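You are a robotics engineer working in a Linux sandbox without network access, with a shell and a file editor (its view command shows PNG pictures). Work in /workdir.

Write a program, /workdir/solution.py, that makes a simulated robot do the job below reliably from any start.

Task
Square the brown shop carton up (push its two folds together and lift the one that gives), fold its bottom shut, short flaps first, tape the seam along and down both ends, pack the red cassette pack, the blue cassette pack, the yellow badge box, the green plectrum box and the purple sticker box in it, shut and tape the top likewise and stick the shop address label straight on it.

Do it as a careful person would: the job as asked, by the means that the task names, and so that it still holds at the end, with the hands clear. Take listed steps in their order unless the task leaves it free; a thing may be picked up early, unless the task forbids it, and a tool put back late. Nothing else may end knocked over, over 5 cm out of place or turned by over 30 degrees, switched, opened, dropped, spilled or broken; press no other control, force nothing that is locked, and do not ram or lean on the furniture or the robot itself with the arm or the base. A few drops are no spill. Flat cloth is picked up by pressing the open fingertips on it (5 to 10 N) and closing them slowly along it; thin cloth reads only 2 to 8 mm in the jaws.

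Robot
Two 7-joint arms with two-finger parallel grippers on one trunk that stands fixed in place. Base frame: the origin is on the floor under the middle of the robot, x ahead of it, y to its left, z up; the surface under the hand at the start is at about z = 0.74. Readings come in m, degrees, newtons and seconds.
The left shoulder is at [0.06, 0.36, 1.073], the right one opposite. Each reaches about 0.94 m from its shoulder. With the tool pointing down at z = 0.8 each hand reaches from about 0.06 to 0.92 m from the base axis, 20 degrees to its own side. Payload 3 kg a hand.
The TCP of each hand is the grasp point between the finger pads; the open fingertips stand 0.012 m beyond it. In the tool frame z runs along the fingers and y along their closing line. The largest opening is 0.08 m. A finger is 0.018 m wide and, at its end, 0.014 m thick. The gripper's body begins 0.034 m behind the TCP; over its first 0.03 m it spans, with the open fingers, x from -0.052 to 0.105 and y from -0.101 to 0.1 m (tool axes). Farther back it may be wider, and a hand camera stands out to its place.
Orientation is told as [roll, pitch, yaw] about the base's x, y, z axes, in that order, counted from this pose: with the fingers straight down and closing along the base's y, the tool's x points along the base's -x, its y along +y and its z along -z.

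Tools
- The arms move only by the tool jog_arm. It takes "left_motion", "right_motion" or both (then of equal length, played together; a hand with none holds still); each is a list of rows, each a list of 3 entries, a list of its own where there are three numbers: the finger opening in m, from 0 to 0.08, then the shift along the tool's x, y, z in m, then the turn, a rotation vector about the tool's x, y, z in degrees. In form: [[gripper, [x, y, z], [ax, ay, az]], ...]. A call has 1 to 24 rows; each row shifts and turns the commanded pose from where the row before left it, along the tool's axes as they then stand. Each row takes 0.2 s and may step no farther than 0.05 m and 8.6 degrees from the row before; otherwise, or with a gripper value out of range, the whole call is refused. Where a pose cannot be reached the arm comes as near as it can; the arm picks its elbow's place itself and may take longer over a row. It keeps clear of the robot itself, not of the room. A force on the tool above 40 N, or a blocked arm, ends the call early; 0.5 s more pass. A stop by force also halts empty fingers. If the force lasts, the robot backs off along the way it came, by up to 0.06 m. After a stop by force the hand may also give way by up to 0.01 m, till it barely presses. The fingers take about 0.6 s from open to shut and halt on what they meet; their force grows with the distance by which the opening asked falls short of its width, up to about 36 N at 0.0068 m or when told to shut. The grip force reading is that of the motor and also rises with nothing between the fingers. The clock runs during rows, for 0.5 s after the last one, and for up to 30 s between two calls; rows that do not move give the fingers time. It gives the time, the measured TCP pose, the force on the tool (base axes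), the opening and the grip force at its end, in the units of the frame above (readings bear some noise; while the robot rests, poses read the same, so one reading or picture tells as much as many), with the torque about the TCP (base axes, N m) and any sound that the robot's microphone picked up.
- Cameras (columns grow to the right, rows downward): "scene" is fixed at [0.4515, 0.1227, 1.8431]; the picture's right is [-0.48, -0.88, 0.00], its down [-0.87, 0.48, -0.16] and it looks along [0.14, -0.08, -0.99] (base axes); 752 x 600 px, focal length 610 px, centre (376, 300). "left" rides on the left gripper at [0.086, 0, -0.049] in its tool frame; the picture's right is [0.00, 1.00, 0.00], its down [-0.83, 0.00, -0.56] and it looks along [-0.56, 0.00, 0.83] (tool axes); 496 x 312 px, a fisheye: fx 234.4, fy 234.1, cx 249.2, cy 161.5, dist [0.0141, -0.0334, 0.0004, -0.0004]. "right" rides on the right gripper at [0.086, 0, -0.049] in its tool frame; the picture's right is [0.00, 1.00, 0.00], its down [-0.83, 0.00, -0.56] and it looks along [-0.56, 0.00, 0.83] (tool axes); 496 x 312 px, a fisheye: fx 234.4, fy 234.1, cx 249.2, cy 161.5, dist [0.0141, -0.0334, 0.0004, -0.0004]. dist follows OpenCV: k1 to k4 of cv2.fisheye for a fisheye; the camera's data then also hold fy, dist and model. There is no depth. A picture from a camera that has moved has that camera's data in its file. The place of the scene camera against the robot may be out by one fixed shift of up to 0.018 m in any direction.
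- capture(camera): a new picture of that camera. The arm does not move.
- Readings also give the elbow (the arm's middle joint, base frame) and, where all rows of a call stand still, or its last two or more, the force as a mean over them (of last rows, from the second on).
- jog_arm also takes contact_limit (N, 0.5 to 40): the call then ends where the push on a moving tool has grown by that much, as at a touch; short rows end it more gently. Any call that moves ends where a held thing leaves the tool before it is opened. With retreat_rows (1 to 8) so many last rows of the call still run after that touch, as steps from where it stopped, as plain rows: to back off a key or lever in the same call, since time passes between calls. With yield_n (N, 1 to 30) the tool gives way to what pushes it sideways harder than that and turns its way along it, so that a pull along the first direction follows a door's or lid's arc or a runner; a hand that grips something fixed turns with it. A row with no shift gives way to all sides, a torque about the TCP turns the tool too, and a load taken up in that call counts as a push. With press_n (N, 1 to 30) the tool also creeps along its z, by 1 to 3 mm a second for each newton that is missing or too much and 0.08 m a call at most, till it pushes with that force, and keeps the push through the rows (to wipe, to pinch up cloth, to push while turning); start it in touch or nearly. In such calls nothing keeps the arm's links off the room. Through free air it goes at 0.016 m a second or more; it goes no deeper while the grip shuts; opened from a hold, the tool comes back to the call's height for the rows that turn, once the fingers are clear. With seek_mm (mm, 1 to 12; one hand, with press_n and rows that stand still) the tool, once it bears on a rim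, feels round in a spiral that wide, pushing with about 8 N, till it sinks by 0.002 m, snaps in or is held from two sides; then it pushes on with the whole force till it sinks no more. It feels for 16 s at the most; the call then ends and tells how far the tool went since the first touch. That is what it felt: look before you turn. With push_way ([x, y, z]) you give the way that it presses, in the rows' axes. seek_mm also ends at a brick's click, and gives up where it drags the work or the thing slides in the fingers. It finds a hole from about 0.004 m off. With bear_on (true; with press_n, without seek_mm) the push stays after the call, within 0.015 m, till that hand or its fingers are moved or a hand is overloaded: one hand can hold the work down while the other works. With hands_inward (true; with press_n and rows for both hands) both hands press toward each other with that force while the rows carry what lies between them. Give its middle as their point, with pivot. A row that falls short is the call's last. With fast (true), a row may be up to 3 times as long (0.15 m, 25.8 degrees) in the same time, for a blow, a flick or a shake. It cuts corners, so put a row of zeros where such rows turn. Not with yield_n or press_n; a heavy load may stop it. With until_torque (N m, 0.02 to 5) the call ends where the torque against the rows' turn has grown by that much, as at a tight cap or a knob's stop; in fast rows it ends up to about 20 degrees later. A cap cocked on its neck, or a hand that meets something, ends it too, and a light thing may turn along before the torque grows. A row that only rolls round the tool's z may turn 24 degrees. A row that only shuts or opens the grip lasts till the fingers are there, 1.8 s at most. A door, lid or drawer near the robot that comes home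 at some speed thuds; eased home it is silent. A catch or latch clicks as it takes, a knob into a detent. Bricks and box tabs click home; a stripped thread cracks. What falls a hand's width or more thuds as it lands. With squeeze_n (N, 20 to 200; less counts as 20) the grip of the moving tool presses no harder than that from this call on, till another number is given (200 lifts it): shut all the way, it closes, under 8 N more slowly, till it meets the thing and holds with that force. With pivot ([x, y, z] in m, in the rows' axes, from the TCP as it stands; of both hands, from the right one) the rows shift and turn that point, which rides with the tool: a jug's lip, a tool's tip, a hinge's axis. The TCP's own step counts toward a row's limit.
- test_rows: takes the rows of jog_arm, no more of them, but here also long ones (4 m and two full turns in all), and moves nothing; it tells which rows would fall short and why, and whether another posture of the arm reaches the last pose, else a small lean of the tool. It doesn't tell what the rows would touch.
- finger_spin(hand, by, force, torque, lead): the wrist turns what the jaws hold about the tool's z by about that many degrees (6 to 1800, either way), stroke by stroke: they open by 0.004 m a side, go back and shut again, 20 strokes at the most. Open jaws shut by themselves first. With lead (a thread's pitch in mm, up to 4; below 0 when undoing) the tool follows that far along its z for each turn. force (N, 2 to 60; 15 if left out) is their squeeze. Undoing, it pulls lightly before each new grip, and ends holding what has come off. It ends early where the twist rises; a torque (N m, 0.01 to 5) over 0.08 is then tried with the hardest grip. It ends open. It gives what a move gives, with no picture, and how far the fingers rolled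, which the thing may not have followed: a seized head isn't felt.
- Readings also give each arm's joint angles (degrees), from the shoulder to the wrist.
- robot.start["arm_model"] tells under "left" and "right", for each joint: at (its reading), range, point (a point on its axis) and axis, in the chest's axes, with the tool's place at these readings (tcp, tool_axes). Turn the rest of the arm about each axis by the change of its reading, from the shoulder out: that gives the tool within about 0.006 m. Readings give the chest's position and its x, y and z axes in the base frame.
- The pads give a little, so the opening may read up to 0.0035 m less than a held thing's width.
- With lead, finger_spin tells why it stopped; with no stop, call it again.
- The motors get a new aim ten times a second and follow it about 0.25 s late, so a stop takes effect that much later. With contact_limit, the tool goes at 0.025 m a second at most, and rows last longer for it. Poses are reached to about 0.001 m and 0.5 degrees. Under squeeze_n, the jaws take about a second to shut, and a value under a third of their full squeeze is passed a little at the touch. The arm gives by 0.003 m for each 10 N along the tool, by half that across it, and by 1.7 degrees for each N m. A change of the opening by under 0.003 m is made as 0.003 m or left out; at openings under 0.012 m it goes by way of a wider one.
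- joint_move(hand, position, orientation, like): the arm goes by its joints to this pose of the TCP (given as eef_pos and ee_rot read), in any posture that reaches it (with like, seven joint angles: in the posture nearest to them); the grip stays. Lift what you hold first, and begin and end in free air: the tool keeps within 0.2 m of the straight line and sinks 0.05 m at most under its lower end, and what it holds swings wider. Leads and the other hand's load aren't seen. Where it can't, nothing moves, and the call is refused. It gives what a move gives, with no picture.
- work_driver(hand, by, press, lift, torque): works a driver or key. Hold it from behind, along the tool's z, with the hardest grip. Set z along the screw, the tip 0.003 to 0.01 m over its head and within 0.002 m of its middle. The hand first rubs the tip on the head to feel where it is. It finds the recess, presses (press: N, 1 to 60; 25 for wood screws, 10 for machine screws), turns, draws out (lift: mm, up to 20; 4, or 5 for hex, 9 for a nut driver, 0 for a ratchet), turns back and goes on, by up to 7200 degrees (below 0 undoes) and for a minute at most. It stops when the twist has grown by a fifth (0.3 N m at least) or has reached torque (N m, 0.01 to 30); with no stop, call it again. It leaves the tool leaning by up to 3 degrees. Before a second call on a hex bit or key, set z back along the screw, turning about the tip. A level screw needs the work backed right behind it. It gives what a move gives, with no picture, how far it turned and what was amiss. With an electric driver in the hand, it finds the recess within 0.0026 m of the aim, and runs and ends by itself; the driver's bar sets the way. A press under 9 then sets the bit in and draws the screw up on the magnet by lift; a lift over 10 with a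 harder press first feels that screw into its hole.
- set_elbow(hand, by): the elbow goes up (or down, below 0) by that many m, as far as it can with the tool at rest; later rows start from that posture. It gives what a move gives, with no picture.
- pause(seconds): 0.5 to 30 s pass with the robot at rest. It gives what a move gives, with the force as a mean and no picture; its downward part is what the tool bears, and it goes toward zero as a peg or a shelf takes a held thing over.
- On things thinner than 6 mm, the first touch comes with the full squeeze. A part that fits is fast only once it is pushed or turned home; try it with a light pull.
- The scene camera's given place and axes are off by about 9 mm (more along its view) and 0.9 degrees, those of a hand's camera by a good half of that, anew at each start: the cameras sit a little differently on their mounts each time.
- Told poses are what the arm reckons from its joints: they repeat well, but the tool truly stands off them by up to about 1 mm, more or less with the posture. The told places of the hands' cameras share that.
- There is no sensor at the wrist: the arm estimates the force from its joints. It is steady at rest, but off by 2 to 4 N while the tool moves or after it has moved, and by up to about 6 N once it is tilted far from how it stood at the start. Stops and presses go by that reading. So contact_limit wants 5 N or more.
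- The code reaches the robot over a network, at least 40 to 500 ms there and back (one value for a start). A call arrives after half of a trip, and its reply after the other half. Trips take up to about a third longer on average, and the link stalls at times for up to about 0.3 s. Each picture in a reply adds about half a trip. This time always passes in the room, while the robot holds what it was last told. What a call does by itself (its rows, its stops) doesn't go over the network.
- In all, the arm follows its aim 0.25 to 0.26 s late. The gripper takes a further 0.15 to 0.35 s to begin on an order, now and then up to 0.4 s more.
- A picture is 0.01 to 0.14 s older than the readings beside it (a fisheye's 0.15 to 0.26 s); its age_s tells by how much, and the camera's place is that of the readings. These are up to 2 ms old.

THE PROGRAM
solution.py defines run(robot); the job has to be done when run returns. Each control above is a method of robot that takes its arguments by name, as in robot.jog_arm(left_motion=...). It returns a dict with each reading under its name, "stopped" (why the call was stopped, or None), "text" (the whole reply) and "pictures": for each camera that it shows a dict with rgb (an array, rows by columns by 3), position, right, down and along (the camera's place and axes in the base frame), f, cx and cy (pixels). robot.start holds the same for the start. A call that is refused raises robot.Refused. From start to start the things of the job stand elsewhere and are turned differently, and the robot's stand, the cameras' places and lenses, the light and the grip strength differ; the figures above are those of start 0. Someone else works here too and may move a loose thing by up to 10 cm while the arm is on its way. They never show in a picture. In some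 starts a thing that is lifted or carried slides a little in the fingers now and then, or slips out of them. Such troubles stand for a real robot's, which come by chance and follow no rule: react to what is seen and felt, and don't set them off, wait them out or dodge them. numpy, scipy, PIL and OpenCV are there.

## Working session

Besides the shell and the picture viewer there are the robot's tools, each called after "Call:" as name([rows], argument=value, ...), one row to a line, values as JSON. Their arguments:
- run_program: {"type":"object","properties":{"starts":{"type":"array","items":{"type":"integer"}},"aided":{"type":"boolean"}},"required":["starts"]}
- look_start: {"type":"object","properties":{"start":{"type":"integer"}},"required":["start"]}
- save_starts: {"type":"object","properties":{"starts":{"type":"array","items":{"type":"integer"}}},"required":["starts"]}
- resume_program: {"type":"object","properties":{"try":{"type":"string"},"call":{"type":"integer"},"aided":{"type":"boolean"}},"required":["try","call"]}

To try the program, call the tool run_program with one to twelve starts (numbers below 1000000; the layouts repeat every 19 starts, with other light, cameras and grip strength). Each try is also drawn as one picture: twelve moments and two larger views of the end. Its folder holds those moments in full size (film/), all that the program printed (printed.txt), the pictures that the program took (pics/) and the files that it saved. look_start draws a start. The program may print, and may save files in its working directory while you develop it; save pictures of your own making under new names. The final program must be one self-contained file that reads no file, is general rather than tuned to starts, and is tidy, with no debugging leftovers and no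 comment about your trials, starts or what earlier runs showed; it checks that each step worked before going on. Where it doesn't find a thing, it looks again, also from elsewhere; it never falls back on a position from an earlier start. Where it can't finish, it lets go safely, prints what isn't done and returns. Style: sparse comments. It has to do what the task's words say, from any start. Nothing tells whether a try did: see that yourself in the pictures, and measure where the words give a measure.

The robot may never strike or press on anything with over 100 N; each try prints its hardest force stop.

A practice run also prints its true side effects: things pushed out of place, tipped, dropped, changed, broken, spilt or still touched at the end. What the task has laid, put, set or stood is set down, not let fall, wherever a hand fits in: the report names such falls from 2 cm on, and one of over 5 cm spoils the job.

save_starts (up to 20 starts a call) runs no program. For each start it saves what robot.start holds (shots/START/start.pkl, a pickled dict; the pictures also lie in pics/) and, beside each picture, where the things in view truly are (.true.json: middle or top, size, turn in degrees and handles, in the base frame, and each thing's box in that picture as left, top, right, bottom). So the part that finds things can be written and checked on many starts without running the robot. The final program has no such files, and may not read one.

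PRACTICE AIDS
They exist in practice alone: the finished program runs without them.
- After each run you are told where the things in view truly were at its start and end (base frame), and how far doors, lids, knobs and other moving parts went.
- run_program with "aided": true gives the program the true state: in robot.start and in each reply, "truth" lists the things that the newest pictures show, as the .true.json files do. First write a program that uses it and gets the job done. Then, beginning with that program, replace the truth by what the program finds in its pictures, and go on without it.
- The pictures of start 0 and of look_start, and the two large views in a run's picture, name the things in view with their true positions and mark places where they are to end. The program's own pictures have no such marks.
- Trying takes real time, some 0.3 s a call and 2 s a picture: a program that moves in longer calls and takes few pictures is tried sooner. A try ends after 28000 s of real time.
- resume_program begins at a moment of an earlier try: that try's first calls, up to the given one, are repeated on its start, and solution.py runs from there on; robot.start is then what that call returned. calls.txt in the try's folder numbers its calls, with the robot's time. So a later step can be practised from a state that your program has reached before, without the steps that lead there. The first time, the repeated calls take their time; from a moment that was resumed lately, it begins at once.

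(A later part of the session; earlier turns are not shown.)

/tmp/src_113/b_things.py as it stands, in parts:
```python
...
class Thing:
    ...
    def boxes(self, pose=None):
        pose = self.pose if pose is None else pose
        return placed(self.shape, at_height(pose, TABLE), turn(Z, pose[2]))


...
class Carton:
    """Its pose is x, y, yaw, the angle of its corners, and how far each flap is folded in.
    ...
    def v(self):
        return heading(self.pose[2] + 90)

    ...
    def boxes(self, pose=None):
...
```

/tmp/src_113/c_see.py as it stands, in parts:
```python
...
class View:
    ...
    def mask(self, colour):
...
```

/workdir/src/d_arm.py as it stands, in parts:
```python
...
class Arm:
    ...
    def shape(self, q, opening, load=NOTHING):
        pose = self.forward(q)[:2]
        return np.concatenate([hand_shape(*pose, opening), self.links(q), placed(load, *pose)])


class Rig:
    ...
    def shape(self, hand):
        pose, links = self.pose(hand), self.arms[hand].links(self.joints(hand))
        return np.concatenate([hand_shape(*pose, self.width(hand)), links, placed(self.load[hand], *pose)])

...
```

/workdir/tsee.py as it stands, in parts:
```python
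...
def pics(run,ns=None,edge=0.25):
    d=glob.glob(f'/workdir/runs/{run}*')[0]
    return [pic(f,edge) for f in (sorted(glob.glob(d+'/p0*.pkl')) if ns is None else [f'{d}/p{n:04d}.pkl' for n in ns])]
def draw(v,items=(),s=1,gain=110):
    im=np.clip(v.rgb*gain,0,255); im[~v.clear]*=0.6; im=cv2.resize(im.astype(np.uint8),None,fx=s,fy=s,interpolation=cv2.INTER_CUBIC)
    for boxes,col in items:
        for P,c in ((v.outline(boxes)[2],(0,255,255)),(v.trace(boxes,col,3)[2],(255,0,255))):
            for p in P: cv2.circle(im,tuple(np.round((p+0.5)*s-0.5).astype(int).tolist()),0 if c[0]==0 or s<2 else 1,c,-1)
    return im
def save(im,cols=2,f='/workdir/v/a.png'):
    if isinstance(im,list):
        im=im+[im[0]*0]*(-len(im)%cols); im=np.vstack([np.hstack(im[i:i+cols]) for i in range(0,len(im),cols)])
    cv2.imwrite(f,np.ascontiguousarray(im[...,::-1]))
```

```bash
cd /workdir; sed -n '/^\[3\]/,$p' runs/114_start13/log.txt | cut -c1-330; grep -E "^(13[6-9]|14[0-9]|15[0-9]|160) " runs/114_start13/all.txt | cut -c1-230
```

```text
[3] turn it bottom up n113 t279 cpu96
  fit n125 m0.99 r1 0.504 -0.063 -89.7 w88 0 0 -1 0 1 -1 -1 1 | err 1,1,1,-0.3 88 b 0 -0 0 0? t 0 -0 0 0?
  fit n135 m0.97 r2 0.531 -0.059 -90.3 w87 -2 0 0 0 -1 1 0 0 | err 1,1,1,-0.2 88 b 0 -0 0 0 t 0 -0 0? 0?
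  flip[1] n135 
[4] fold its bottom shut n136 t318 cpu97
  fit n149 m0.99 r2 0.531 -0.058 -90.5 w88 -4 -6 -1 46 0 0 1 2 | err 2,1,1,-0.0 88 b 0 -0 0 0 t 0 -0 0? 0?
   STOP 156 stopped in row 12 (left hand): the force on the tool passed its limit at 56 N (the readings are from after the stop) (ha
   .156 gap0 y0.50 L 541 -20 983 F2,1,0 q32,11,6,124,17,29,-66 R 536 -92 980 F1,-1,1 q-33,11,58,127,15,46,-72 
  !! n156 Setback('stopped in row 12 (left hand): the force on the tool passed its limit at 56 N (the readings are from after the stop) (hand on the other arm); the commanded pose is now the measured  fold_end:1969>shut:1960>g:2753>bend_flaps:1980>both:942>go:915
  fit n168 m0.99 r2 0.532 -0.058 -90.9 w88 -4 -7 -1 44 0 0 1 2 | err 1,1,1,0.2 88 b 0 -0 -0 -0 t 0 -0 0? 0?
  fit n173 m0.99 r2 0.532 -0.058 -91.0 w88 -3 -7 -1 42 1 0 1 2 | err 1,1,1,0.2 88 b 0 -0 -0 -0 t 0 -0 0? 0?
   STOP 180 stopped in row 12 (left hand): the force on the tool passed its limit at 65 N (the readings are from after the stop) (ha
   .180 gap-0 y0.49 L 535 -20 981 F1,5,1 q40,10,-2,125,19,29,-68 R 540 -92 979 F-2,-4,-2 q-30,12,56,126,13,47,-72 
  !! n180 Setback('stopped in row 12 (left hand): the force on the tool passed its limit at 65 N (the readings are from after the stop) (hand on the other arm); the commanded pose is now the measured  fold_end:1969>shut:1960>g:2753>bend_flaps:1980>both:942>go:915
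  fit n192 m0.99 r2 0.533 -0.056 -91.5 w88 -3 -8 -1 51 1 0 2 2 | err 1,1,1,0.2 88 b 0 -0 -0 -0 t 0 -0 0? 0?
  fit n197 m0.99 r2 0.533 -0.056 -91.4 w88 -4 -8 -1 48 0 0 1 2 | err 1,1,1,0.2 88 b 0 -0 -0 -0 t 0 -0 0? 0?
   STOP 204 stopped in row 6 (right hand): the force on the tool passed its limit at 43 N (the readings are from after the stop) (ha
   .204 gap1 y0.49 L 545 -22 1069 F1,2,-0 q-34,14,73,119,-7,40,-50 R 537 -95 1070 F-0,-1,-0 q-28,0,51,119,22,63,-73 
  !! n204 Setback('stopped in row 6 (right hand): the force on the tool passed its limit at 43 N (the readings are from after the stop) (hand on the other arm); the commanded pose is now the measured  fold_end:1969>shut:1960>g:2753>bend_flaps:1980>both:942>go:915
136 t318 pause L 536,155,1033 r28,58,131 F3,0,1 w0.0 g15 q-4,-4,12,139,81,60,67 R 536,-275,1032 r-28,58,-131 F-2,2,-1 w0.0 g14 q3,-3,-11,138,69,71,65  pause:876
137 t321 jog_a L 536,155,1033 r28,58,131 F3,0,1 w79.2 g0 q-4,-4,12,139,81,60,67  _carton:1746>bring_both:1086>fingers:949
138 t323 joint L 524,152,1035 r-32,43,48 F4,3,1 w79.2 g0 q-2,-5,13,137,66,59,29  aps:1916>see_carton:1746>bring_both:1086
139 t324 joint L 520,155,1041 r-40,9,6 F2,-0,0 w79.2 g0 q-1,-6,13,135,51,58,-9  aps:1916>see_carton:1746>bring_both:1086
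140 t326 joint L 523,163,1052 r-24,-16,-38 F3,1,2 w79.2 g0 q1,-8,14,133,37,57,-48  aps:1916>see_carton:1746>bring_both:1086
141 t328 joint L 532,171,1070 r0,-16,-90 F-0,0,1 w79.2 g0 q4,-9,13,130,22,56,-86  aps:1916>see_carton:1746>bring_both:1086
142 t330 jog_a R 536,-275,1033 r-28,58,-131 F-1,-0,-0 w79.9 g0 q2,-4,-11,138,69,71,65  _carton:1746>bring_both:1087>fingers:949
143 t332 joint R 524,-272,1033 r32,43,-50 F-0,-0,-1 w79.9 g0 q4,-6,-10,138,56,68,25  aps:1916>see_carton:1746>bring_both:1087
144 t334 joint R 519,-276,1039 r39,10,-7 F1,-1,-0 w79.9 g0 q6,-8,-8,136,43,65,-15  aps:1916>see_carton:1746>bring_both:1087
145 t336 joint R 521,-282,1050 r24,-15,36 F-1,-0,-1 w79.9 g0 q8,-10,-8,135,30,62,-55  aps:1916>see_carton:1746>bring_both:1087
146 t337 joint R 529,-289,1070 r-0,-17,90 F-2,-0,-1 w79.9 g0 q12,-13,-8,134,18,59,-95  aps:1916>see_carton:1746>bring_both:1087
147 t338 pause L 532,171,1070 r0,-16,-90 F2,1,2 w79.2 g0 q4,-9,13,130,22,56,-86 R 529,-289,1070 r0,-17,90 F-2,-0,-1 w79.9 g0 q12,-13,-8,134,18,59,-95  see_flaps:1916>see_carton:1747>pause:876
150 t342 jog_a R 529,-289,1070 r0,-17,90 F-2,-0,-1 w0.0 g16 q12,-13,-8,134,18,59,-95  d_flaps:1979>bring_both:1086>fingers:949
151 t343 joint R 535,-219,1077 r3,-14,88 F-1,1,-1 w0.0 g17 q-9,-10,20,128,20,62,-87  hut:1960>bend_flaps:1979>bring_both:1086
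152 t345 joint R 528,-142,1077 r9,-14,87 F-2,-1,1 w0.0 g17 q-34,-6,52,122,23,67,-80  hut:1960>bend_flaps:1979>bring_both:1086
153 t348 jog_a L 532,171,1070 r0,-16,-90 F3,-0,2 w0.0 g17 q4,-9,13,130,22,56,-86  d_flaps:1979>bring_both:1087>fingers:949
154 t349 joint L 539,102,1074 r3,-15,-91 F1,1,3 w0.0 g17 q32,-5,-6,127,16,50,-75  hut:1960>bend_flaps:1979>bring_both:1087
155 t351 joint L 533,26,1077 r8,-14,-92 F1,0,2 w0.0 g17 q62,-2,-28,124,9,43,-63  hut:1960>bend_flaps:1979>bring_both:1087
156 t355 jog_a L 541,-20,983 r8,-18,-91 F2,1,0 w9.9 g0 q32,11,6,124,17,29,-66 R 536,-92,980 r8,-18,86 F1,-1,1 w0.0 g17 q-33,11,58,127,15,46,-72  fold_end:1969>shut:1960>bend_flaps:1980
157 t356 jog_a L 535,-13,1005 r9,-17,-91 F3,2,1 w0.0 g0 q32,7,5,125,15,32,-64  recover:2652>withdraw:1577
158 t360 jog_a L 535,-14,1066 r9,-17,-91 F1,1,1 w0.0 g0 q32,3,5,122,13,40,-62  recover:2652>withdraw:1578
159 t361 jog_a R 537,-99,1003 r8,-17,86 F-1,0,1 w0.0 g17 q-34,8,59,125,16,51,-73  recover:2652>withdraw:1577
160 t364 jog_a R 538,-99,1063 r8,-17,86 F-2,-0,-2 w0.0 g17 q-35,-0,58,121,22,61,-76  recover:2652>withdraw:1578
```

View /workdir/runs/114_start13/film.png

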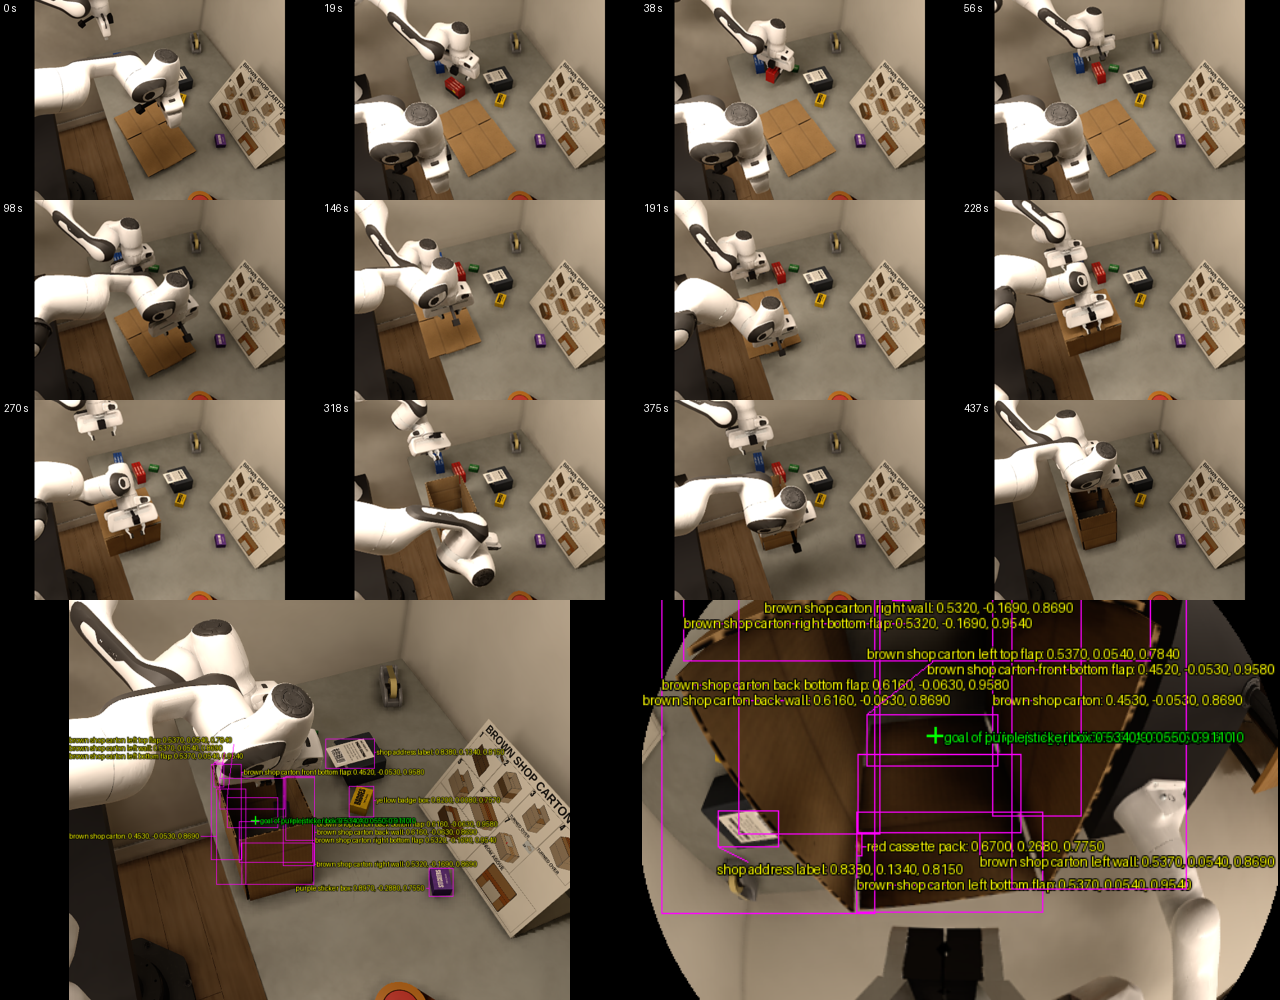

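```bash
cd /workdir; cat > /tmp/v.py <<'EOF'
import sys; sys.path.insert(0,'/workdir')
from t8 import *
vs=pics('114_start13',[148,149],0.416)
c=Carton(np.r_[0.531,-0.058,-90.5,88,-4,-6,-1,46,0,0,1,2.],2)
ims=[draw(v,[(c.boxes(),'card')],1.3) for v in vs]
ims+=[cv2.resize(np.dstack([v.mask('card')*255,v.mask('table')*120,v.clear*80]).astype(np.uint8),ims[0].shape[1::-1]) for v in vs]
save(ims)
EOF
python3 /tmp/v.py; cat src/c_see.py
```

```text
from b_things import *
# ---------------------------------------------------------------- seeing

# hue, hue tolerance, least and most saturation, once the table is made grey
COLOURS = {
    "card": (33, 9, 0.28, 1.0),
    "tape": (33, 9, 0.68, 1.0),
    "floor": (30, 14, 0.22, 1.0),
    "red": (2, 13, 0.3, 1.0),
    "gun": (0, 9, 0.5, 1.0),
    "yellow": (48, 8, 0.55, 1.0),
    "green": (127, 28, 0.22, 1.0),
    "blue": (222, 16, 0.3, 1.0),
    "purple": (267, 20, 0.25, 1.0),
}
MOUNT_SIGMA = vec(0.003, 0.003, 0.006, 0.35, 0.35, 0.35)


def filled(mask):
    """The convex hulls of a mask's patches, which close over lettering and glare."""
    patches = cv2.morphologyEx(mask.astype(np.uint8), cv2.MORPH_OPEN, np.ones((2, 2)))
    patches = cv2.morphologyEx(patches, cv2.MORPH_CLOSE, np.ones((3, 3)))
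    out = mask.astype(np.uint8)
    for contour in cv2.findContours(patches, cv2.RETR_EXTERNAL, cv2.CHAIN_APPROX_SIMPLE)[0]:
        if cv2.contourArea(contour) > 150:
            hull = cv2.fillConvexPoly(np.zeros_like(out), cv2.convexHull(contour), 1)
            out |= cv2.erode(hull, np.ones((3, 3)))
    return out > 0


class Lens:
    """A hand camera: its fisheye, the error of its mount and its colour cast."""

    def __init__(self, picture):
        self.focal = vec(picture["f"], picture["fy"])
        self.middle = vec(picture["cx"], picture["cy"])
        self.dist = np.array(picture["dist"])
        self.mount = np.zeros(6)
        self.grey = None
        rows, columns = np.shape(picture["rgb"])[:2]
        flat = (np.dstack(np.meshgrid(np.arange(columns), np.arange(rows))) - self.middle) / self.focal
        radius = np.linalg.norm(flat, axis=2) + 1e-9
        angles = np.linspace(0, 1.4, 400)
        angle = np.interp(radius, self.bent(angles), angles)
        self.rays = np.dstack([flat * (np.sin(angle) / radius)[..., None], np.cos(angle)])
        self.field = angle < 1.05

    def bent(self, angle):
        return angle * np.polyval([*self.dist[::-1], 1], angle ** 2)


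class View:
    """A picture taken at rest, with the robot's own parts masked out."""

    def __init__(self, picture, lens, robot_shape, edge):
        self.lens = lens
        self.told = np.array(picture["position"]), np.array([picture[k] for k in ("right", "down", "along")])
        self.origin, axes = self.stance()
        self.rays = lens.rays @ axes
        self.ground = self.on_plane(TABLE)
        x, y = self.ground[..., 0], self.ground[..., 1]
        self.over_table = (x > edge + 0.01) & (x < 1.1) & (y > -0.74) & (y < 0.62)
        coarse = self.rays[1::3, 1::3]
        hidden = struck(self.origin, coarse.reshape(-1, 3), robot_shape).reshape(coarse.shape[:2])
        hidden = cv2.resize(cv2.dilate(hidden.astype(np.uint8), np.ones((3, 3))), x.shape[::-1])
        self.clear = lens.field & (hidden == 0)
        rgb = cv2.GaussianBlur(np.asarray(picture["rgb"], np.float32), (0, 0), 0.7)
        self.rgb = rgb / self.table_colour(rgb)
        self.hue, self.sat, self.value = cv2.split(cv2.cvtColor(self.rgb, cv2.COLOR_RGB2HSV))
        self.masks = {}

    def table_colour(self, rgb):
        pixels = rgb[self.clear & self.over_table][::7] + 1
        grey, spread = self.lens.grey, 0.15
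        if grey is None:
            grey, spread = np.float32([110, 102, 88]), 0.3
        for limit in (spread, 0.12):
            ratio = pixels / grey
            plain = (ratio.min(1) > (1 - limit) * ratio.max(1)) & (ratio[:, 1] > 0.35)
            if plain.sum() > 800:
                grey = np.median(pixels[plain], axis=0)
        if self.lens.grey is None:
            self.lens.grey = grey
        return grey

    def stance(self, mount=None):
        mount = self.lens.mount if mount is None else mount
        position, axes = self.told
        return position + mount[:3] @ axes, spun(mount[3:]) @ axes

    def project(self, points, mount=None):
        origin, axes = self.stance(mount)
        q = (points - origin) @ axes.T
        radius = np.hypot(q[..., 0], q[..., 1]) + 1e-12
        angle = np.minimum(np.arctan2(radius, q[..., 2]), 1.4)
        return self.lens.middle + self.lens.focal * q[..., :2] * (self.lens.bent(angle) / radius)[..., None]

    def on_plane(self, z):
        return self.origin + self.rays * ((z - self.origin[2]) / np.minimum(self.rays[..., 2:], -1e-3))

    def mask(self, colour):
        if colour not in self.masks:
            if colour == "table":
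                found = (self.sat < 0.22) & (self.value > 0.3)
            elif colour == "black":
                found = (self.value < 0.5) & (self.value * self.sat < 0.14)
            elif colour == "white":
                found = ((self.sat < 0.2) & (self.value > 1.3)).astype(np.uint8)
                found = cv2.morphologyEx(found, cv2.MORPH_CLOSE, np.ones((5, 5))) > 0
            else:
                hue, tolerance, least, most = COLOURS[colour]
                found = (np.abs(wrap(self.hue - hue)) < tolerance) & (self.sat > least) & (self.sat <= most)
                found &= self.value * self.sat > (0.04 if colour == "floor" else 0.08)
                if colour in ITEMS:
                    found = filled(found & self.clear)
            self.masks[colour] = found & self.clear
        return self.masks[colour]

    def tint(self, colour):
        """A picture, linear in the pixels, that is high on the colour and low on the table."""
        if colour == "white":
            return self.rgb.mean(2)
        if colour == "gun":
            return self.rgb[..., 0] - self.rgb[..., 1]
        pure = cv2.cvtColor(np.float32([[[COLOURS[colour][0], 1, 1]]]), cv2.COLOR_HSV2RGB)[0, 0]
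        return self.rgb @ unit(pure - pure.mean()).astype(np.float32)

    def backdrop(self, colour):
        if colour in ("white", "card"):
            return (self.mask("table") | self.mask("black")) & ~self.mask(colour)
        return (self.clear if colour == "gun" else self.mask("table")) & ~self.mask(colour)

    def sample(self, image, pixels):
        pixels = pixels.astype(np.float32)
        return cv2.remap(image.astype(np.float32), pixels[..., 0], pixels[..., 1], cv2.INTER_LINEAR)

    def evidence(self, boxes, colour, margin):
        """Rays near the shape, their weight (+1 on the colour, -1 on the backdrop) and their pixel count."""
        weight = (self.mask(colour) & self.over_table).astype(np.float32) - self.backdrop(colour)
        points = corners(boxes)
        middle = (points.min(0) + points.max(0)) / 2
        radius = np.linalg.norm(points - middle, axis=1).max() + margin
        away = norm(middle - self.origin)
        cone = np.sqrt(1 - min(radius / away, 0.97) ** 2)
        near = (self.rays @ unit(middle - self.origin) > cone) & self.clear & (self.over_table | (weight < 0))
        if colour == "card":
            near &= ~self.mask("black") & ~self.mask("white")
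        step = max(1, int(np.sqrt(near.sum() / 2500)))
        near = near[::step, ::step]
        return self.rays[::step, ::step][near], weight[::step, ::step][near], step ** 2

    def outline(self, boxes):
        """Points on the silhouette: their box, their place in it, their pixel and its outward normal."""
        origin = self.stance()[0]
        owners, spots = [], []
        for index, box in enumerate(boxes):
            away = norm(box[0] - origin)
            for axis in range(3):
                count = int(round(2 * norm(box[1 + axis]) / away * self.lens.focal[0] / 4))
                along = (2 * np.arange(count) + 1) / max(count, 1) - 1
                for signs in itertools.product((-1.0, 1.0), repeat=2):
                    spot = np.insert(np.tile(signs, (count, 1)), axis, along, axis=1)
                    spots.append(np.column_stack([np.ones(count), spot]))
                    owners.append(np.tile([index, axis], (count, 1)))
        spots, (owner, axis) = np.concatenate(spots), np.concatenate(owners).T
        points = np.einsum("ni,nij->nj", spots, boxes[owner])
        sight = points - origin
        across = np.cross(sight, boxes[owner, 1 + axis])
        across *= 2e-4 / (np.linalg.norm(across, axis=1, keepdims=True) + 1e-12)
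        sign = np.sign(np.einsum("nj,nj->n", across, points - boxes[owner, 0]))[:, None]
        keep = ~struck(origin, sight + sign * across, boxes) & ~struck(origin, sight + 15 * sign * across, boxes)
        pixels = self.project(points[keep])
        tangent = self.project(points[keep] + 0.01 * boxes[owner, 1 + axis][keep]) - pixels
        normal = tangent[:, ::-1] * (1, -1) / (np.linalg.norm(tangent, axis=1, keepdims=True) + 1e-12)
        outward = self.project((points + sign * across)[keep]) - pixels
        return owner[keep], spots[keep], pixels, normal * np.sign((normal * outward).sum(1))[:, None]

    def trace(self, boxes, colour, reach):
        """Finds the picture's edge across the silhouette; gives the points for which there is one."""
        owner, spots, pixels, normal = self.outline(boxes)
        if not len(owner):
            return owner, spots, pixels, normal
        steps = np.arange(-reach - 3, reach + 3.1, 0.5)
        line = pixels[:, None] + steps[:, None] * normal[:, None]
        inside = self.sample(self.mask(colour), line)[:, 1:-11] > 0.5
        outside = self.sample(self.backdrop(colour), line)[:, 11:-1] > 0.5
        tint = self.sample(self.tint(colour), line)
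        drop = tint[:, :-4] - tint[:, 4:]
        before, peak, after = drop[:, 3:-5], drop[:, 4:-4], drop[:, 5:-3]
        edge = inside & outside & (peak >= before) & (peak > after) & (peak > 0.02)
        best = np.where(edge, peak / (1 + (steps[6:-6] / reach) ** 2), 0).argmax(1)
        rows = np.arange(len(best))
        a, b, c = before[rows, best], peak[rows, best], after[rows, best]
        offset = steps[6:-6][best] + 0.25 * (a - c) / np.minimum(a - 2 * b + c, -1e-6)
        found = edge[rows, best]
        return owner[found], spots[found], (pixels + offset[:, None] * normal)[found], normal[found]


def misses(view, traced, boxes, mount=None):
    owner, spots, pixels, normal = traced
    points = np.einsum("ni,nij->nj", spots, boxes[owner])
    return ((view.project(points, mount) - pixels) * normal).sum(1)


def adjust(residual, x, prior, sigma, scale):
    """Robust least squares with a prior; gives the estimate and its standard errors."""
    free = np.flatnonzero(sigma)
    x, error = x.copy(), sigma.copy()
    for _ in range(3):
        r = residual(x)
        slopes = np.column_stack([(residual(x + 0.01 * sigma * (np.arange(len(x)) == i)) - r) * 100 for i in free])
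        weighted = slopes / (1 + (r / scale) ** 2)[:, None] ** 2
        spread = np.linalg.inv(weighted.T @ slopes + np.eye(len(free)))
        x[free] -= sigma[free] * (spread @ (weighted.T @ r + (x - prior)[free] / sigma[free]))
        error[free] = sigma[free] * np.sqrt(np.diag(spread))
    return x, error


def snap(model, x, prior, sigma, views, colour):
    """Pulls a model's silhouette onto the edges in the views."""
    for reach, scale in ((7, 5), (4, 2.5), (3, 1.3)):
        traces = [view.trace(model(x), colour, reach) for view in views]

        def residual(p):
            boxes = model(p)
            return np.concatenate([misses(v, t, boxes) for v, t in zip(views, traces)])

        x, error = adjust(residual, x, prior, sigma, scale)
    return x, error


class Cover:
    """Scores how well a shape covers one colour in some views."""

    def __init__(self, views, boxes, colour, margin):
        self.data = [(view.origin, *view.evidence(boxes, colour, margin)) for view in views]
        self.total = sum((weight > 0).sum() * area for _, _, weight, area in self.data) + 1

    def counts(self, boxes):
        """Pixels within the shape: of the colour, of the backdrop, and in all."""
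        total = np.zeros(3)
        for origin, rays, weight, area in self.data:
            met = weight[struck(origin, rays, boxes)]
            total += area * vec((met > 0).sum(), (met < 0).sum(), len(met))
        return total

    def score(self, boxes):
        good, bad, _ = self.counts(boxes)
        return (good - bad) / self.total

    def match(self, boxes):
        """Near 1 where the shape is filled with the colour and little of it lies just outside."""
        good, bad, seen = self.counts(boxes)
        spill = self.counts(grown(boxes, 0.012))[0] - good
        return (good - bad - spill) / max(good + bad, 0.7 * seen, 120)

    def scan(self, model, x, indices, values):
        """Tries the values in turn for each of some parameters."""
        for i in [*indices] * 2:
            trials = [np.where(np.arange(len(x)) == i, value, x) for value in (x[i], *values)]
            x = max(trials, key=lambda p: self.score(model(p)) - 2e-5 * abs(p[i] - x[i]))
        return x

    def climb(self, model, x, sigma, rounds=4):
        prior, scale = x, np.where(sigma > 0, sigma, 1)

        def worth(p):
            return self.score(model(p)) - 0.001 * (((p - prior) / scale) ** 2).sum()

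        best = worth(x)
        for size in 0.5 ** np.arange(1, rounds + 1):
            for _ in range(6):
                before = best
                for i, sign in itertools.product(np.flatnonzero(sigma), (1, -1)):
                    trial = x + sign * size * sigma * (np.arange(len(x)) == i)
                    value = worth(trial)
                    if value > best:
                        x, best = trial, value
                if best < before + 1e-3:
                    break
        return x, best


def misplaced(view, boxes, colour):
    """Whether a close view shows the table where a shape should be, or its colour beside it."""
    cover = Cover([view], boxes, colour, 0.04)
    good, bad, seen = cover.counts(boxes)
    spill = cover.counts(grown(boxes, 0.04))[0] - cover.counts(grown(boxes, 0.007))[0]
    return spill > 0.1 * seen + 50 or bad > 3 * good + 0.4 * seen


def blobs(view, colour, z, area):
    """Places, on the plane z, of the patches of a colour that could be a thing of that area."""
    found = (view.mask(colour) & view.over_table).astype(np.uint8)
    found = cv2.morphologyEx(cv2.morphologyEx(found, cv2.MORPH_CLOSE, np.ones((3, 3))), cv2.MORPH_OPEN, np.ones((3, 3)))
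    count, labels = cv2.connectedComponents(found)
    points = view.on_plane(z)
    cell = ((points - view.origin) ** 2).sum(2) / view.lens.focal.prod()
    out = []
    for i in range(1, count):
        weight = cell[labels == i]
        if 0.2 * area < weight.sum() < 5 * area:
            out.append(np.average(points[labels == i], axis=0, weights=weight))
    return out


def find(shapes, colour, views, yaws, allowed=lambda thing: True):
    """The best fit of any of the shapes to the patches of a colour, and how well it matches."""
    span = np.ptp(corners(shapes[0]), axis=0)
    area = min(span[0] * span[1], 4 * np.prod(np.linalg.norm(shapes[0][:, 1:3], axis=2), axis=1).sum())
    places = []
    for view in views:
        for p in blobs(view, colour, TABLE + corners(shapes[0])[:, 2].max() * 0.75, area):
            if all(norm(p - q) > 0.025 for q in places):
                places.append(p)
    best, best_match = None, 0
    sigma = vec(0.02 + 0.1 * span[0], 0.02 + 0.1 * span[0], 25)
    for p in places:
        cover = Cover(views, Thing(shapes[0], np.r_[p[:2], 0]).boxes(), colour, 0.04)
        for shape in shapes:
            trials = [Thing(shape, np.r_[p[:2], yaw]) for yaw in yaws]
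            thing = max(trials, key=lambda t: cover.score(t.boxes()))
            thing.pose, _ = cover.climb(thing.boxes, thing.pose, sigma)
            match = cover.match(thing.boxes())
            if match > best_match and allowed(thing):
                best, best_match = thing, match
    if best:
        best.pose, _ = snap(best.boxes, best.pose, best.pose, vec(0.005, 0.005, 5), views, colour)
    return best, best_match


def table_edge(views):
    """The x of the table's near edge."""
    xs, ys = np.arange(0.1, 0.55, 0.004), np.arange(-0.7, 0.48, 0.02)
    grid = np.dstack([*np.meshgrid(xs, ys), np.full((len(ys), len(xs)), TABLE)])
    starts = []
    for view in views:
        pixels = view.project(grid)
        bare = cv2.erode((view.sample(view.mask("table"), pixels) > 0.5).astype(np.uint8), np.ones((1, 9)), anchor=(0, 0))
        floor = view.sample(view.mask("floor"), pixels) > 0.5
        starts += [xs[i] for i, row in zip(bare.argmax(1), floor) if i > 4 and row[i - 4]]
    votes = [(np.abs(np.array(starts) - x) < 0.009).sum() for x in xs]
    if max(votes) < 8:
        raise Setback("the table's edge is not in view")
    first = next(x for x, count in zip(xs, votes) if count > 0.5 * max(votes))
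    return float(np.median([x for x in starts if abs(x - first) < 0.02]))


def wall_line(view):
    """The y at which the floor meets the wall on the left."""
    xs, ys = np.arange(-0.3, 0.4, 0.02), np.arange(0.45, 0.8, 0.005)
    pixels = view.project(np.dstack([*np.meshgrid(xs, ys), np.zeros((len(ys), len(xs)))]))
    floor = view.sample(view.mask("floor"), pixels) > 0.5
    ends = [ys[np.argmin(np.r_[line[:-1], False])] for line in floor.T if line[:5].all()]
    return float(np.median(ends)) if ends else 0.55


def calibrate(sightings, lenses):
    """Fits both camera mounts together with things seen from several sides: (thing, colour, views)."""
    x = np.concatenate([lens.mount for lens in lenses] + [thing.pose[:3] for thing, _, _ in sightings])
    sigma = np.concatenate([MOUNT_SIGMA] * 2 + [vec(0.02, 0.02, 10)] * len(sightings))
    prior = np.r_[np.zeros(12), x[12:]]
    for reach, scale in ((7, 6), (5, 3), (3, 1.5), (3, 1.0)):
        traces = [[v.trace(thing.boxes(), colour, reach) for v in views] for thing, colour, views in sightings]

        def residual(p):
            out = []
            for (thing, _, views), traced, pose in zip(sightings, traces, p[12:].reshape(-1, 3)):
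                boxes = thing.boxes(np.r_[pose, thing.pose[3:]])
                out += [misses(v, t, boxes, p[:12].reshape(2, 6)[lenses.index(v.lens)]) for v, t in zip(views, traced)]
            return np.concatenate(out)

        x, _ = adjust(residual, x, prior, sigma, scale)
        for lens, mount in zip(lenses, x[:12].reshape(2, 6)):
            lens.mount = mount
        for (thing, _, _), pose in zip(sightings, x[12:].reshape(-1, 3)):
            thing.pose[:3] = pose
    return residual(x)
```

View /workdir/v/a.png

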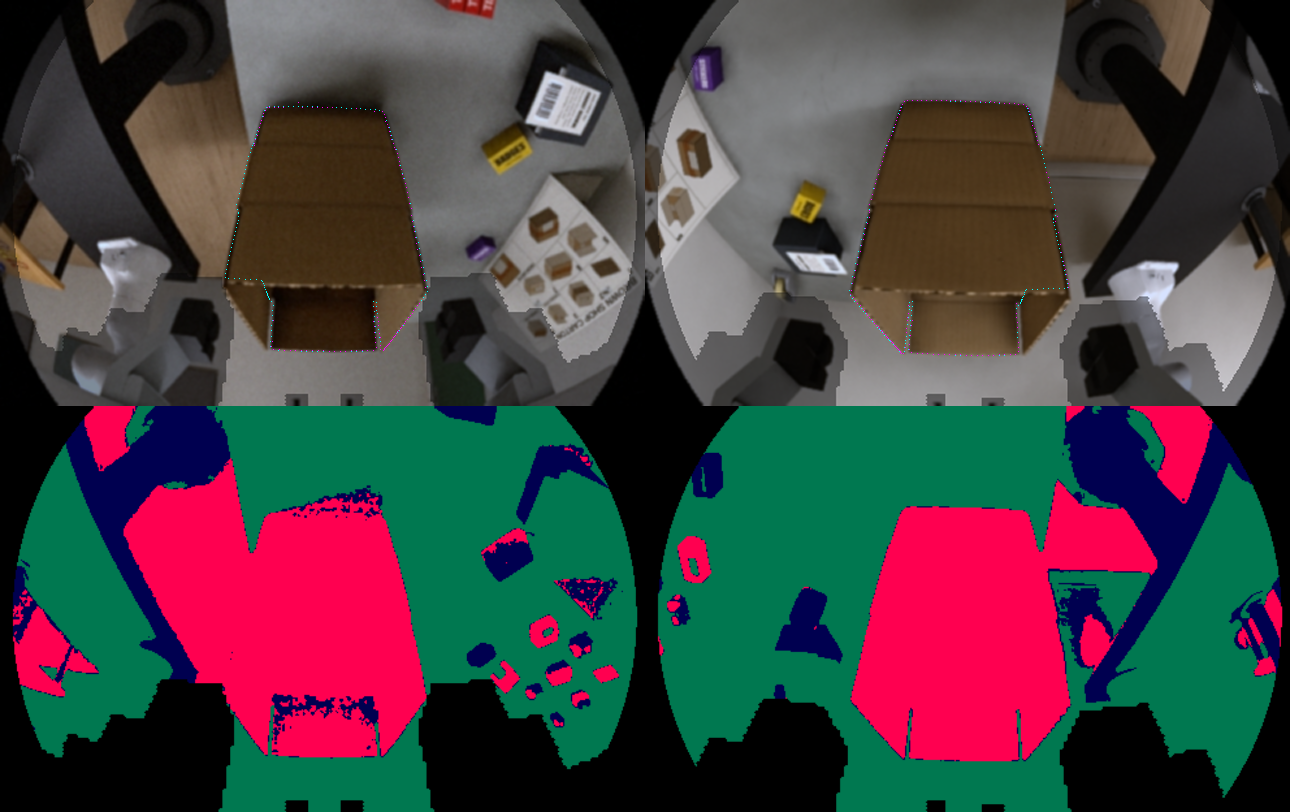

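```bash
cd /workdir; head -c 1500 teval.py; ls runs | wc -l; for d in runs/*; do n=$(grep -c "fit n.* r[02] " $d/log.txt 2>/dev/null); [ "${n:-0}" -gt 0 ] && echo -n "$(basename $d):$n "; done; echo; grep -h "fit n" runs/114_start7/log.txt | cut -c1-150
```

```text
from tsee import *
import collections,json
from multiprocessing import Pool
def one(f):
    d=unp(f); out=[]
    if not np.abs(d['mount']).sum(): return out
    v=pic(f,.22); w=World.__new__(World); w.gun=None; pos=np.array(d['pic']['position'])
    for c,(n,_) in ITEMS.items():
        t=d['T'].get(n)
        if t and t['centre'][2]<.8 and abs(t.get('tilt',0))<3 and norm(pos-t['centre'])<.4:
            px=v.project(np.array(t['centre']))
            if not(30<px[0]<466 and 25<px[1]<290 and v.clear[int(px[1]),int(px[0])]): continue
            r=w.find_item(c,[v]); out.append((c,f,(norm((r.foot-t['centre'])[:2])*1e3,abs(wrap(r.pose[2]-t['yaw'],180))) if r else None))
    return out
if __name__=='__main__':
    fs=sorted(f for a in sys.argv[1:] for f in glob.glob(f'runs/{a}*/p0*.pkl')); R=collections.defaultdict(list)
    for o in Pool(2).imap(one,fs):
        for c,f,e in o: R[c].append((f,e))
    for c,l in R.items():
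        e=np.array([x for _,x in l if x]); print(c,len(l),'missed',sum(x is None for _,x in l),np.percentile(e[:,0],[50,90,100]).round(1),np.percentile(e[:,1],[50,90]).round(1),[f[5:8]+f[-9:-4] for f,x in l if x is None or x[0]>8][:6])
133
092_start4:6 093_start4:4 096_start4:5 097_start4:4 099_start4:31 100_start4:4 101_start1:17 101_start2:18 104_start4:1 105_start1:13 105_start2:12 106_start1:7 107_start1:2 108_start1:1 109_start1:6 110_start1:5 111_start1:5 112_start17:31 112_start7:20 113_start15:21 113_start17:7 114_start13:6 114_start7:21 
  fit n104 m0.99 r1 0.410 -0.200 -90.0 w2 0 0 0 0 0 0 0 0 | err 0,0,1,-0.0 2 b 0 -0 0 0? t 0 -0 0 0?
  fit n118 m0.99 r1 0.410 -0.152 -90.0 w2 0 0 0 0 0 0 0 0 | err 0,1,1,-0.0 2 b 0 -0 0 0? t 0 -0 0 0?
  fit n124 m0.99 r1 0.410 -0.152 -90.0 w2 0 0 0 0 0 0 0 0 | err 0,1,1,-0.0 2 b 0 -0 0 0? t 0 -0 0 0?
  fit n153 m0.99 r1 0.411 -0.149 -90.0 w86 0 1 -2 0 -1 1 -1 0 | err -1,1,1,0.3 86 b 0 -0 0 0? t 0 -0 0 0?
  fit n171 m0.99 r1 0.412 -0.143 -89.9 w88 1 1 -2 0 -1 0 -1 0 | err -0,1,1,0.1 88 b 0 -0 0 0? t 0 -0 0 0?
  fit n184 m0.98 r1 0.411 -0.141 -89.6 w88 0 -1 -1 -1 0 -1 0 0 | err 2,1,1,-0.2 88 b 0 -0 0 0? t 0 -0 0 0?
  fit n194 m0.97 r2 0.439 -0.139 -89.6 w85 -1 0 0 -1 -1 0 2 0 | err 1,2,1,-0.4 85 b 0 -0 0 0 t 0 -0 0? 0?
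  fit n207 m0.99 r2 0.440 -0.140 -89.9 w85 -1 0 0 -1 0 0 3 2 | err 0,1,1,-0.1 85 b 0 -0 0 0 t 0? -0 0? 0?
  fit n250 m0.98 r2 0.437 -0.133 -85.5 w88 83 77 49 49 1 0 5 2 | err 0,1,1,-0.2 88 b 89 89 49 50 t 0 -0? 1? -1?
  fit n267 m0.99 r2 0.437 -0.133 -85.7 w88 83 77 48 48 -1 0 5 2 | err -0,1,1,0.0 88 b 89 89 49 50 t 0? -0? 1? -1?
  fit n317 m0.98 r2 0.437 -0.134 -85.1 w88 83 90 89 90 0 0 5 2 | err 0,1,1,-0.3 88 b 90 90 90 90 t 0 -0 1? 0?
  fit n330 m0.98 r2 0.436 -0.133 -84.9 w88 90 90 90 90 -1 0 2 2 | err 2,1,1,-0.5 88 b 90 90 90 90 t 0 -0 1? 0?
  fit n340 m0.98 r1 0.406 -0.139 -90.0 w88 90 90 90 90 1 -1 2 2 | err 2,0,1,-0.3 88 b 90 90 90 90? t 0 -0 1 0?
  fit n350 m0.98 r0 0.438 -0.137 -90.0 w88 90 90 90 90 0 0 1 1 | err 1,1,0,-0.6 88 b 90 90 90? 90? t 0 -0 1 1
  fit n375 m0.98 r0 0.437 -0.138 -91.6 w88 90 90 90 90 -65 -66 -57 -57 | err -1,1,0,0.1 88 b 90? 90? 90? 90? t -66 -67 -58 -59
  fit n393 m1.00 r0 0.438 -0.136 -91.7 w88 90 90 90 90 -64 -63 -56 -57 | err 1,1,0,0.1 88 b 90? 90 90? 90? t -66 -67 -58 -59
  fit n413 m1.00 r0 0.437 -0.136 -91.7 w88 90 90 90 90 -60 -63 -55 -56 | err 1,1,0,0.1 88 b 90 90? 90? 90? t -66 -67 -58 -59
  fit n448 m0.99 r0 0.437 -0.138 -91.6 w88 90 90 90 90 -63 -65 -59 -56 | err 1,1,0,0.1 88 b 90? 90? 90? 90 t -66 -67 -58 -59
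  fit n474 m0.99 r0 0.438 -0.137 -91.7 w88 90 90 90 90 -61 -63 -57 -56 | err 1,0,0,0.2 88 b 90? 90? 90? 90 t -66 -67 -58 -59
  fit n518 m0.96 r0 0.438 -0.139 -91.7 w88 90 90 90 90 -63 -65 -56 -53 | err -0,0,0,0.1 88 b 90? 90? 90 90? t -66 -67 -58 -52
  fit n532 m0.97 r0 0.437 -0.139 -91.7 w88 90 90 90 90 -65 -67 -57 -52 | err -0,1,0,-0.1 88 b 90? 90? 90? 90? t -66 -67 -58 -52
  fit n553 m0.98 r0 0.436 -0.138 -94.1 w87 90 90 90 90 -18 -20 -7 -6 | err -0,1,0,0.0 88 b 90? 90? 90? 90? t -17 -21 -7 -6
  fit n594 m0.98 r0 0.434 -0.137 -94.0 w88 90 90 90 90 121 116 40 40 | err 0,0,0,0.2 88 b 90? 90? 90? 90? t 88 88 41 40
  fit n612 m0.98 r0 0.434 -0.138 -93.8 w88 90 90 90 90 121 116 40 40 | err -0,0,0,-0.0 88 b 90? 90 90? 90? t 88 88 41 40
  fit n660 m0.99 r0 0.434 -0.138 -94.0 w88 90 90 90 90 90 84 90 90 | err 0,0,0,0.2 88 b 90? 90? 90? 90? t 90 90 90 90
  fit n676 m0.98 r0 0.424 -0.225 -96.4 w88 90 90 90 90 90 90 92 90 | err -0,-0,0,0.2 88 b 90? 90 90? 90? t 90 90 90 90
  fit n696 m0.98 r0 0.424 -0.225 -96.2 w88 90 90 90 90 90 90 92 90 | err -0,-0,0,0.1 88 b 90 90? 90? 90? t 90 90 90 90
  fit n726 m0.97 r0 0.424 -0.229 -97.0 w88 90 90 90 90 90 90 92 90 | err 0,1,0,0.1 88 b 90? 90 90? 90? t 90 90 90 90
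```

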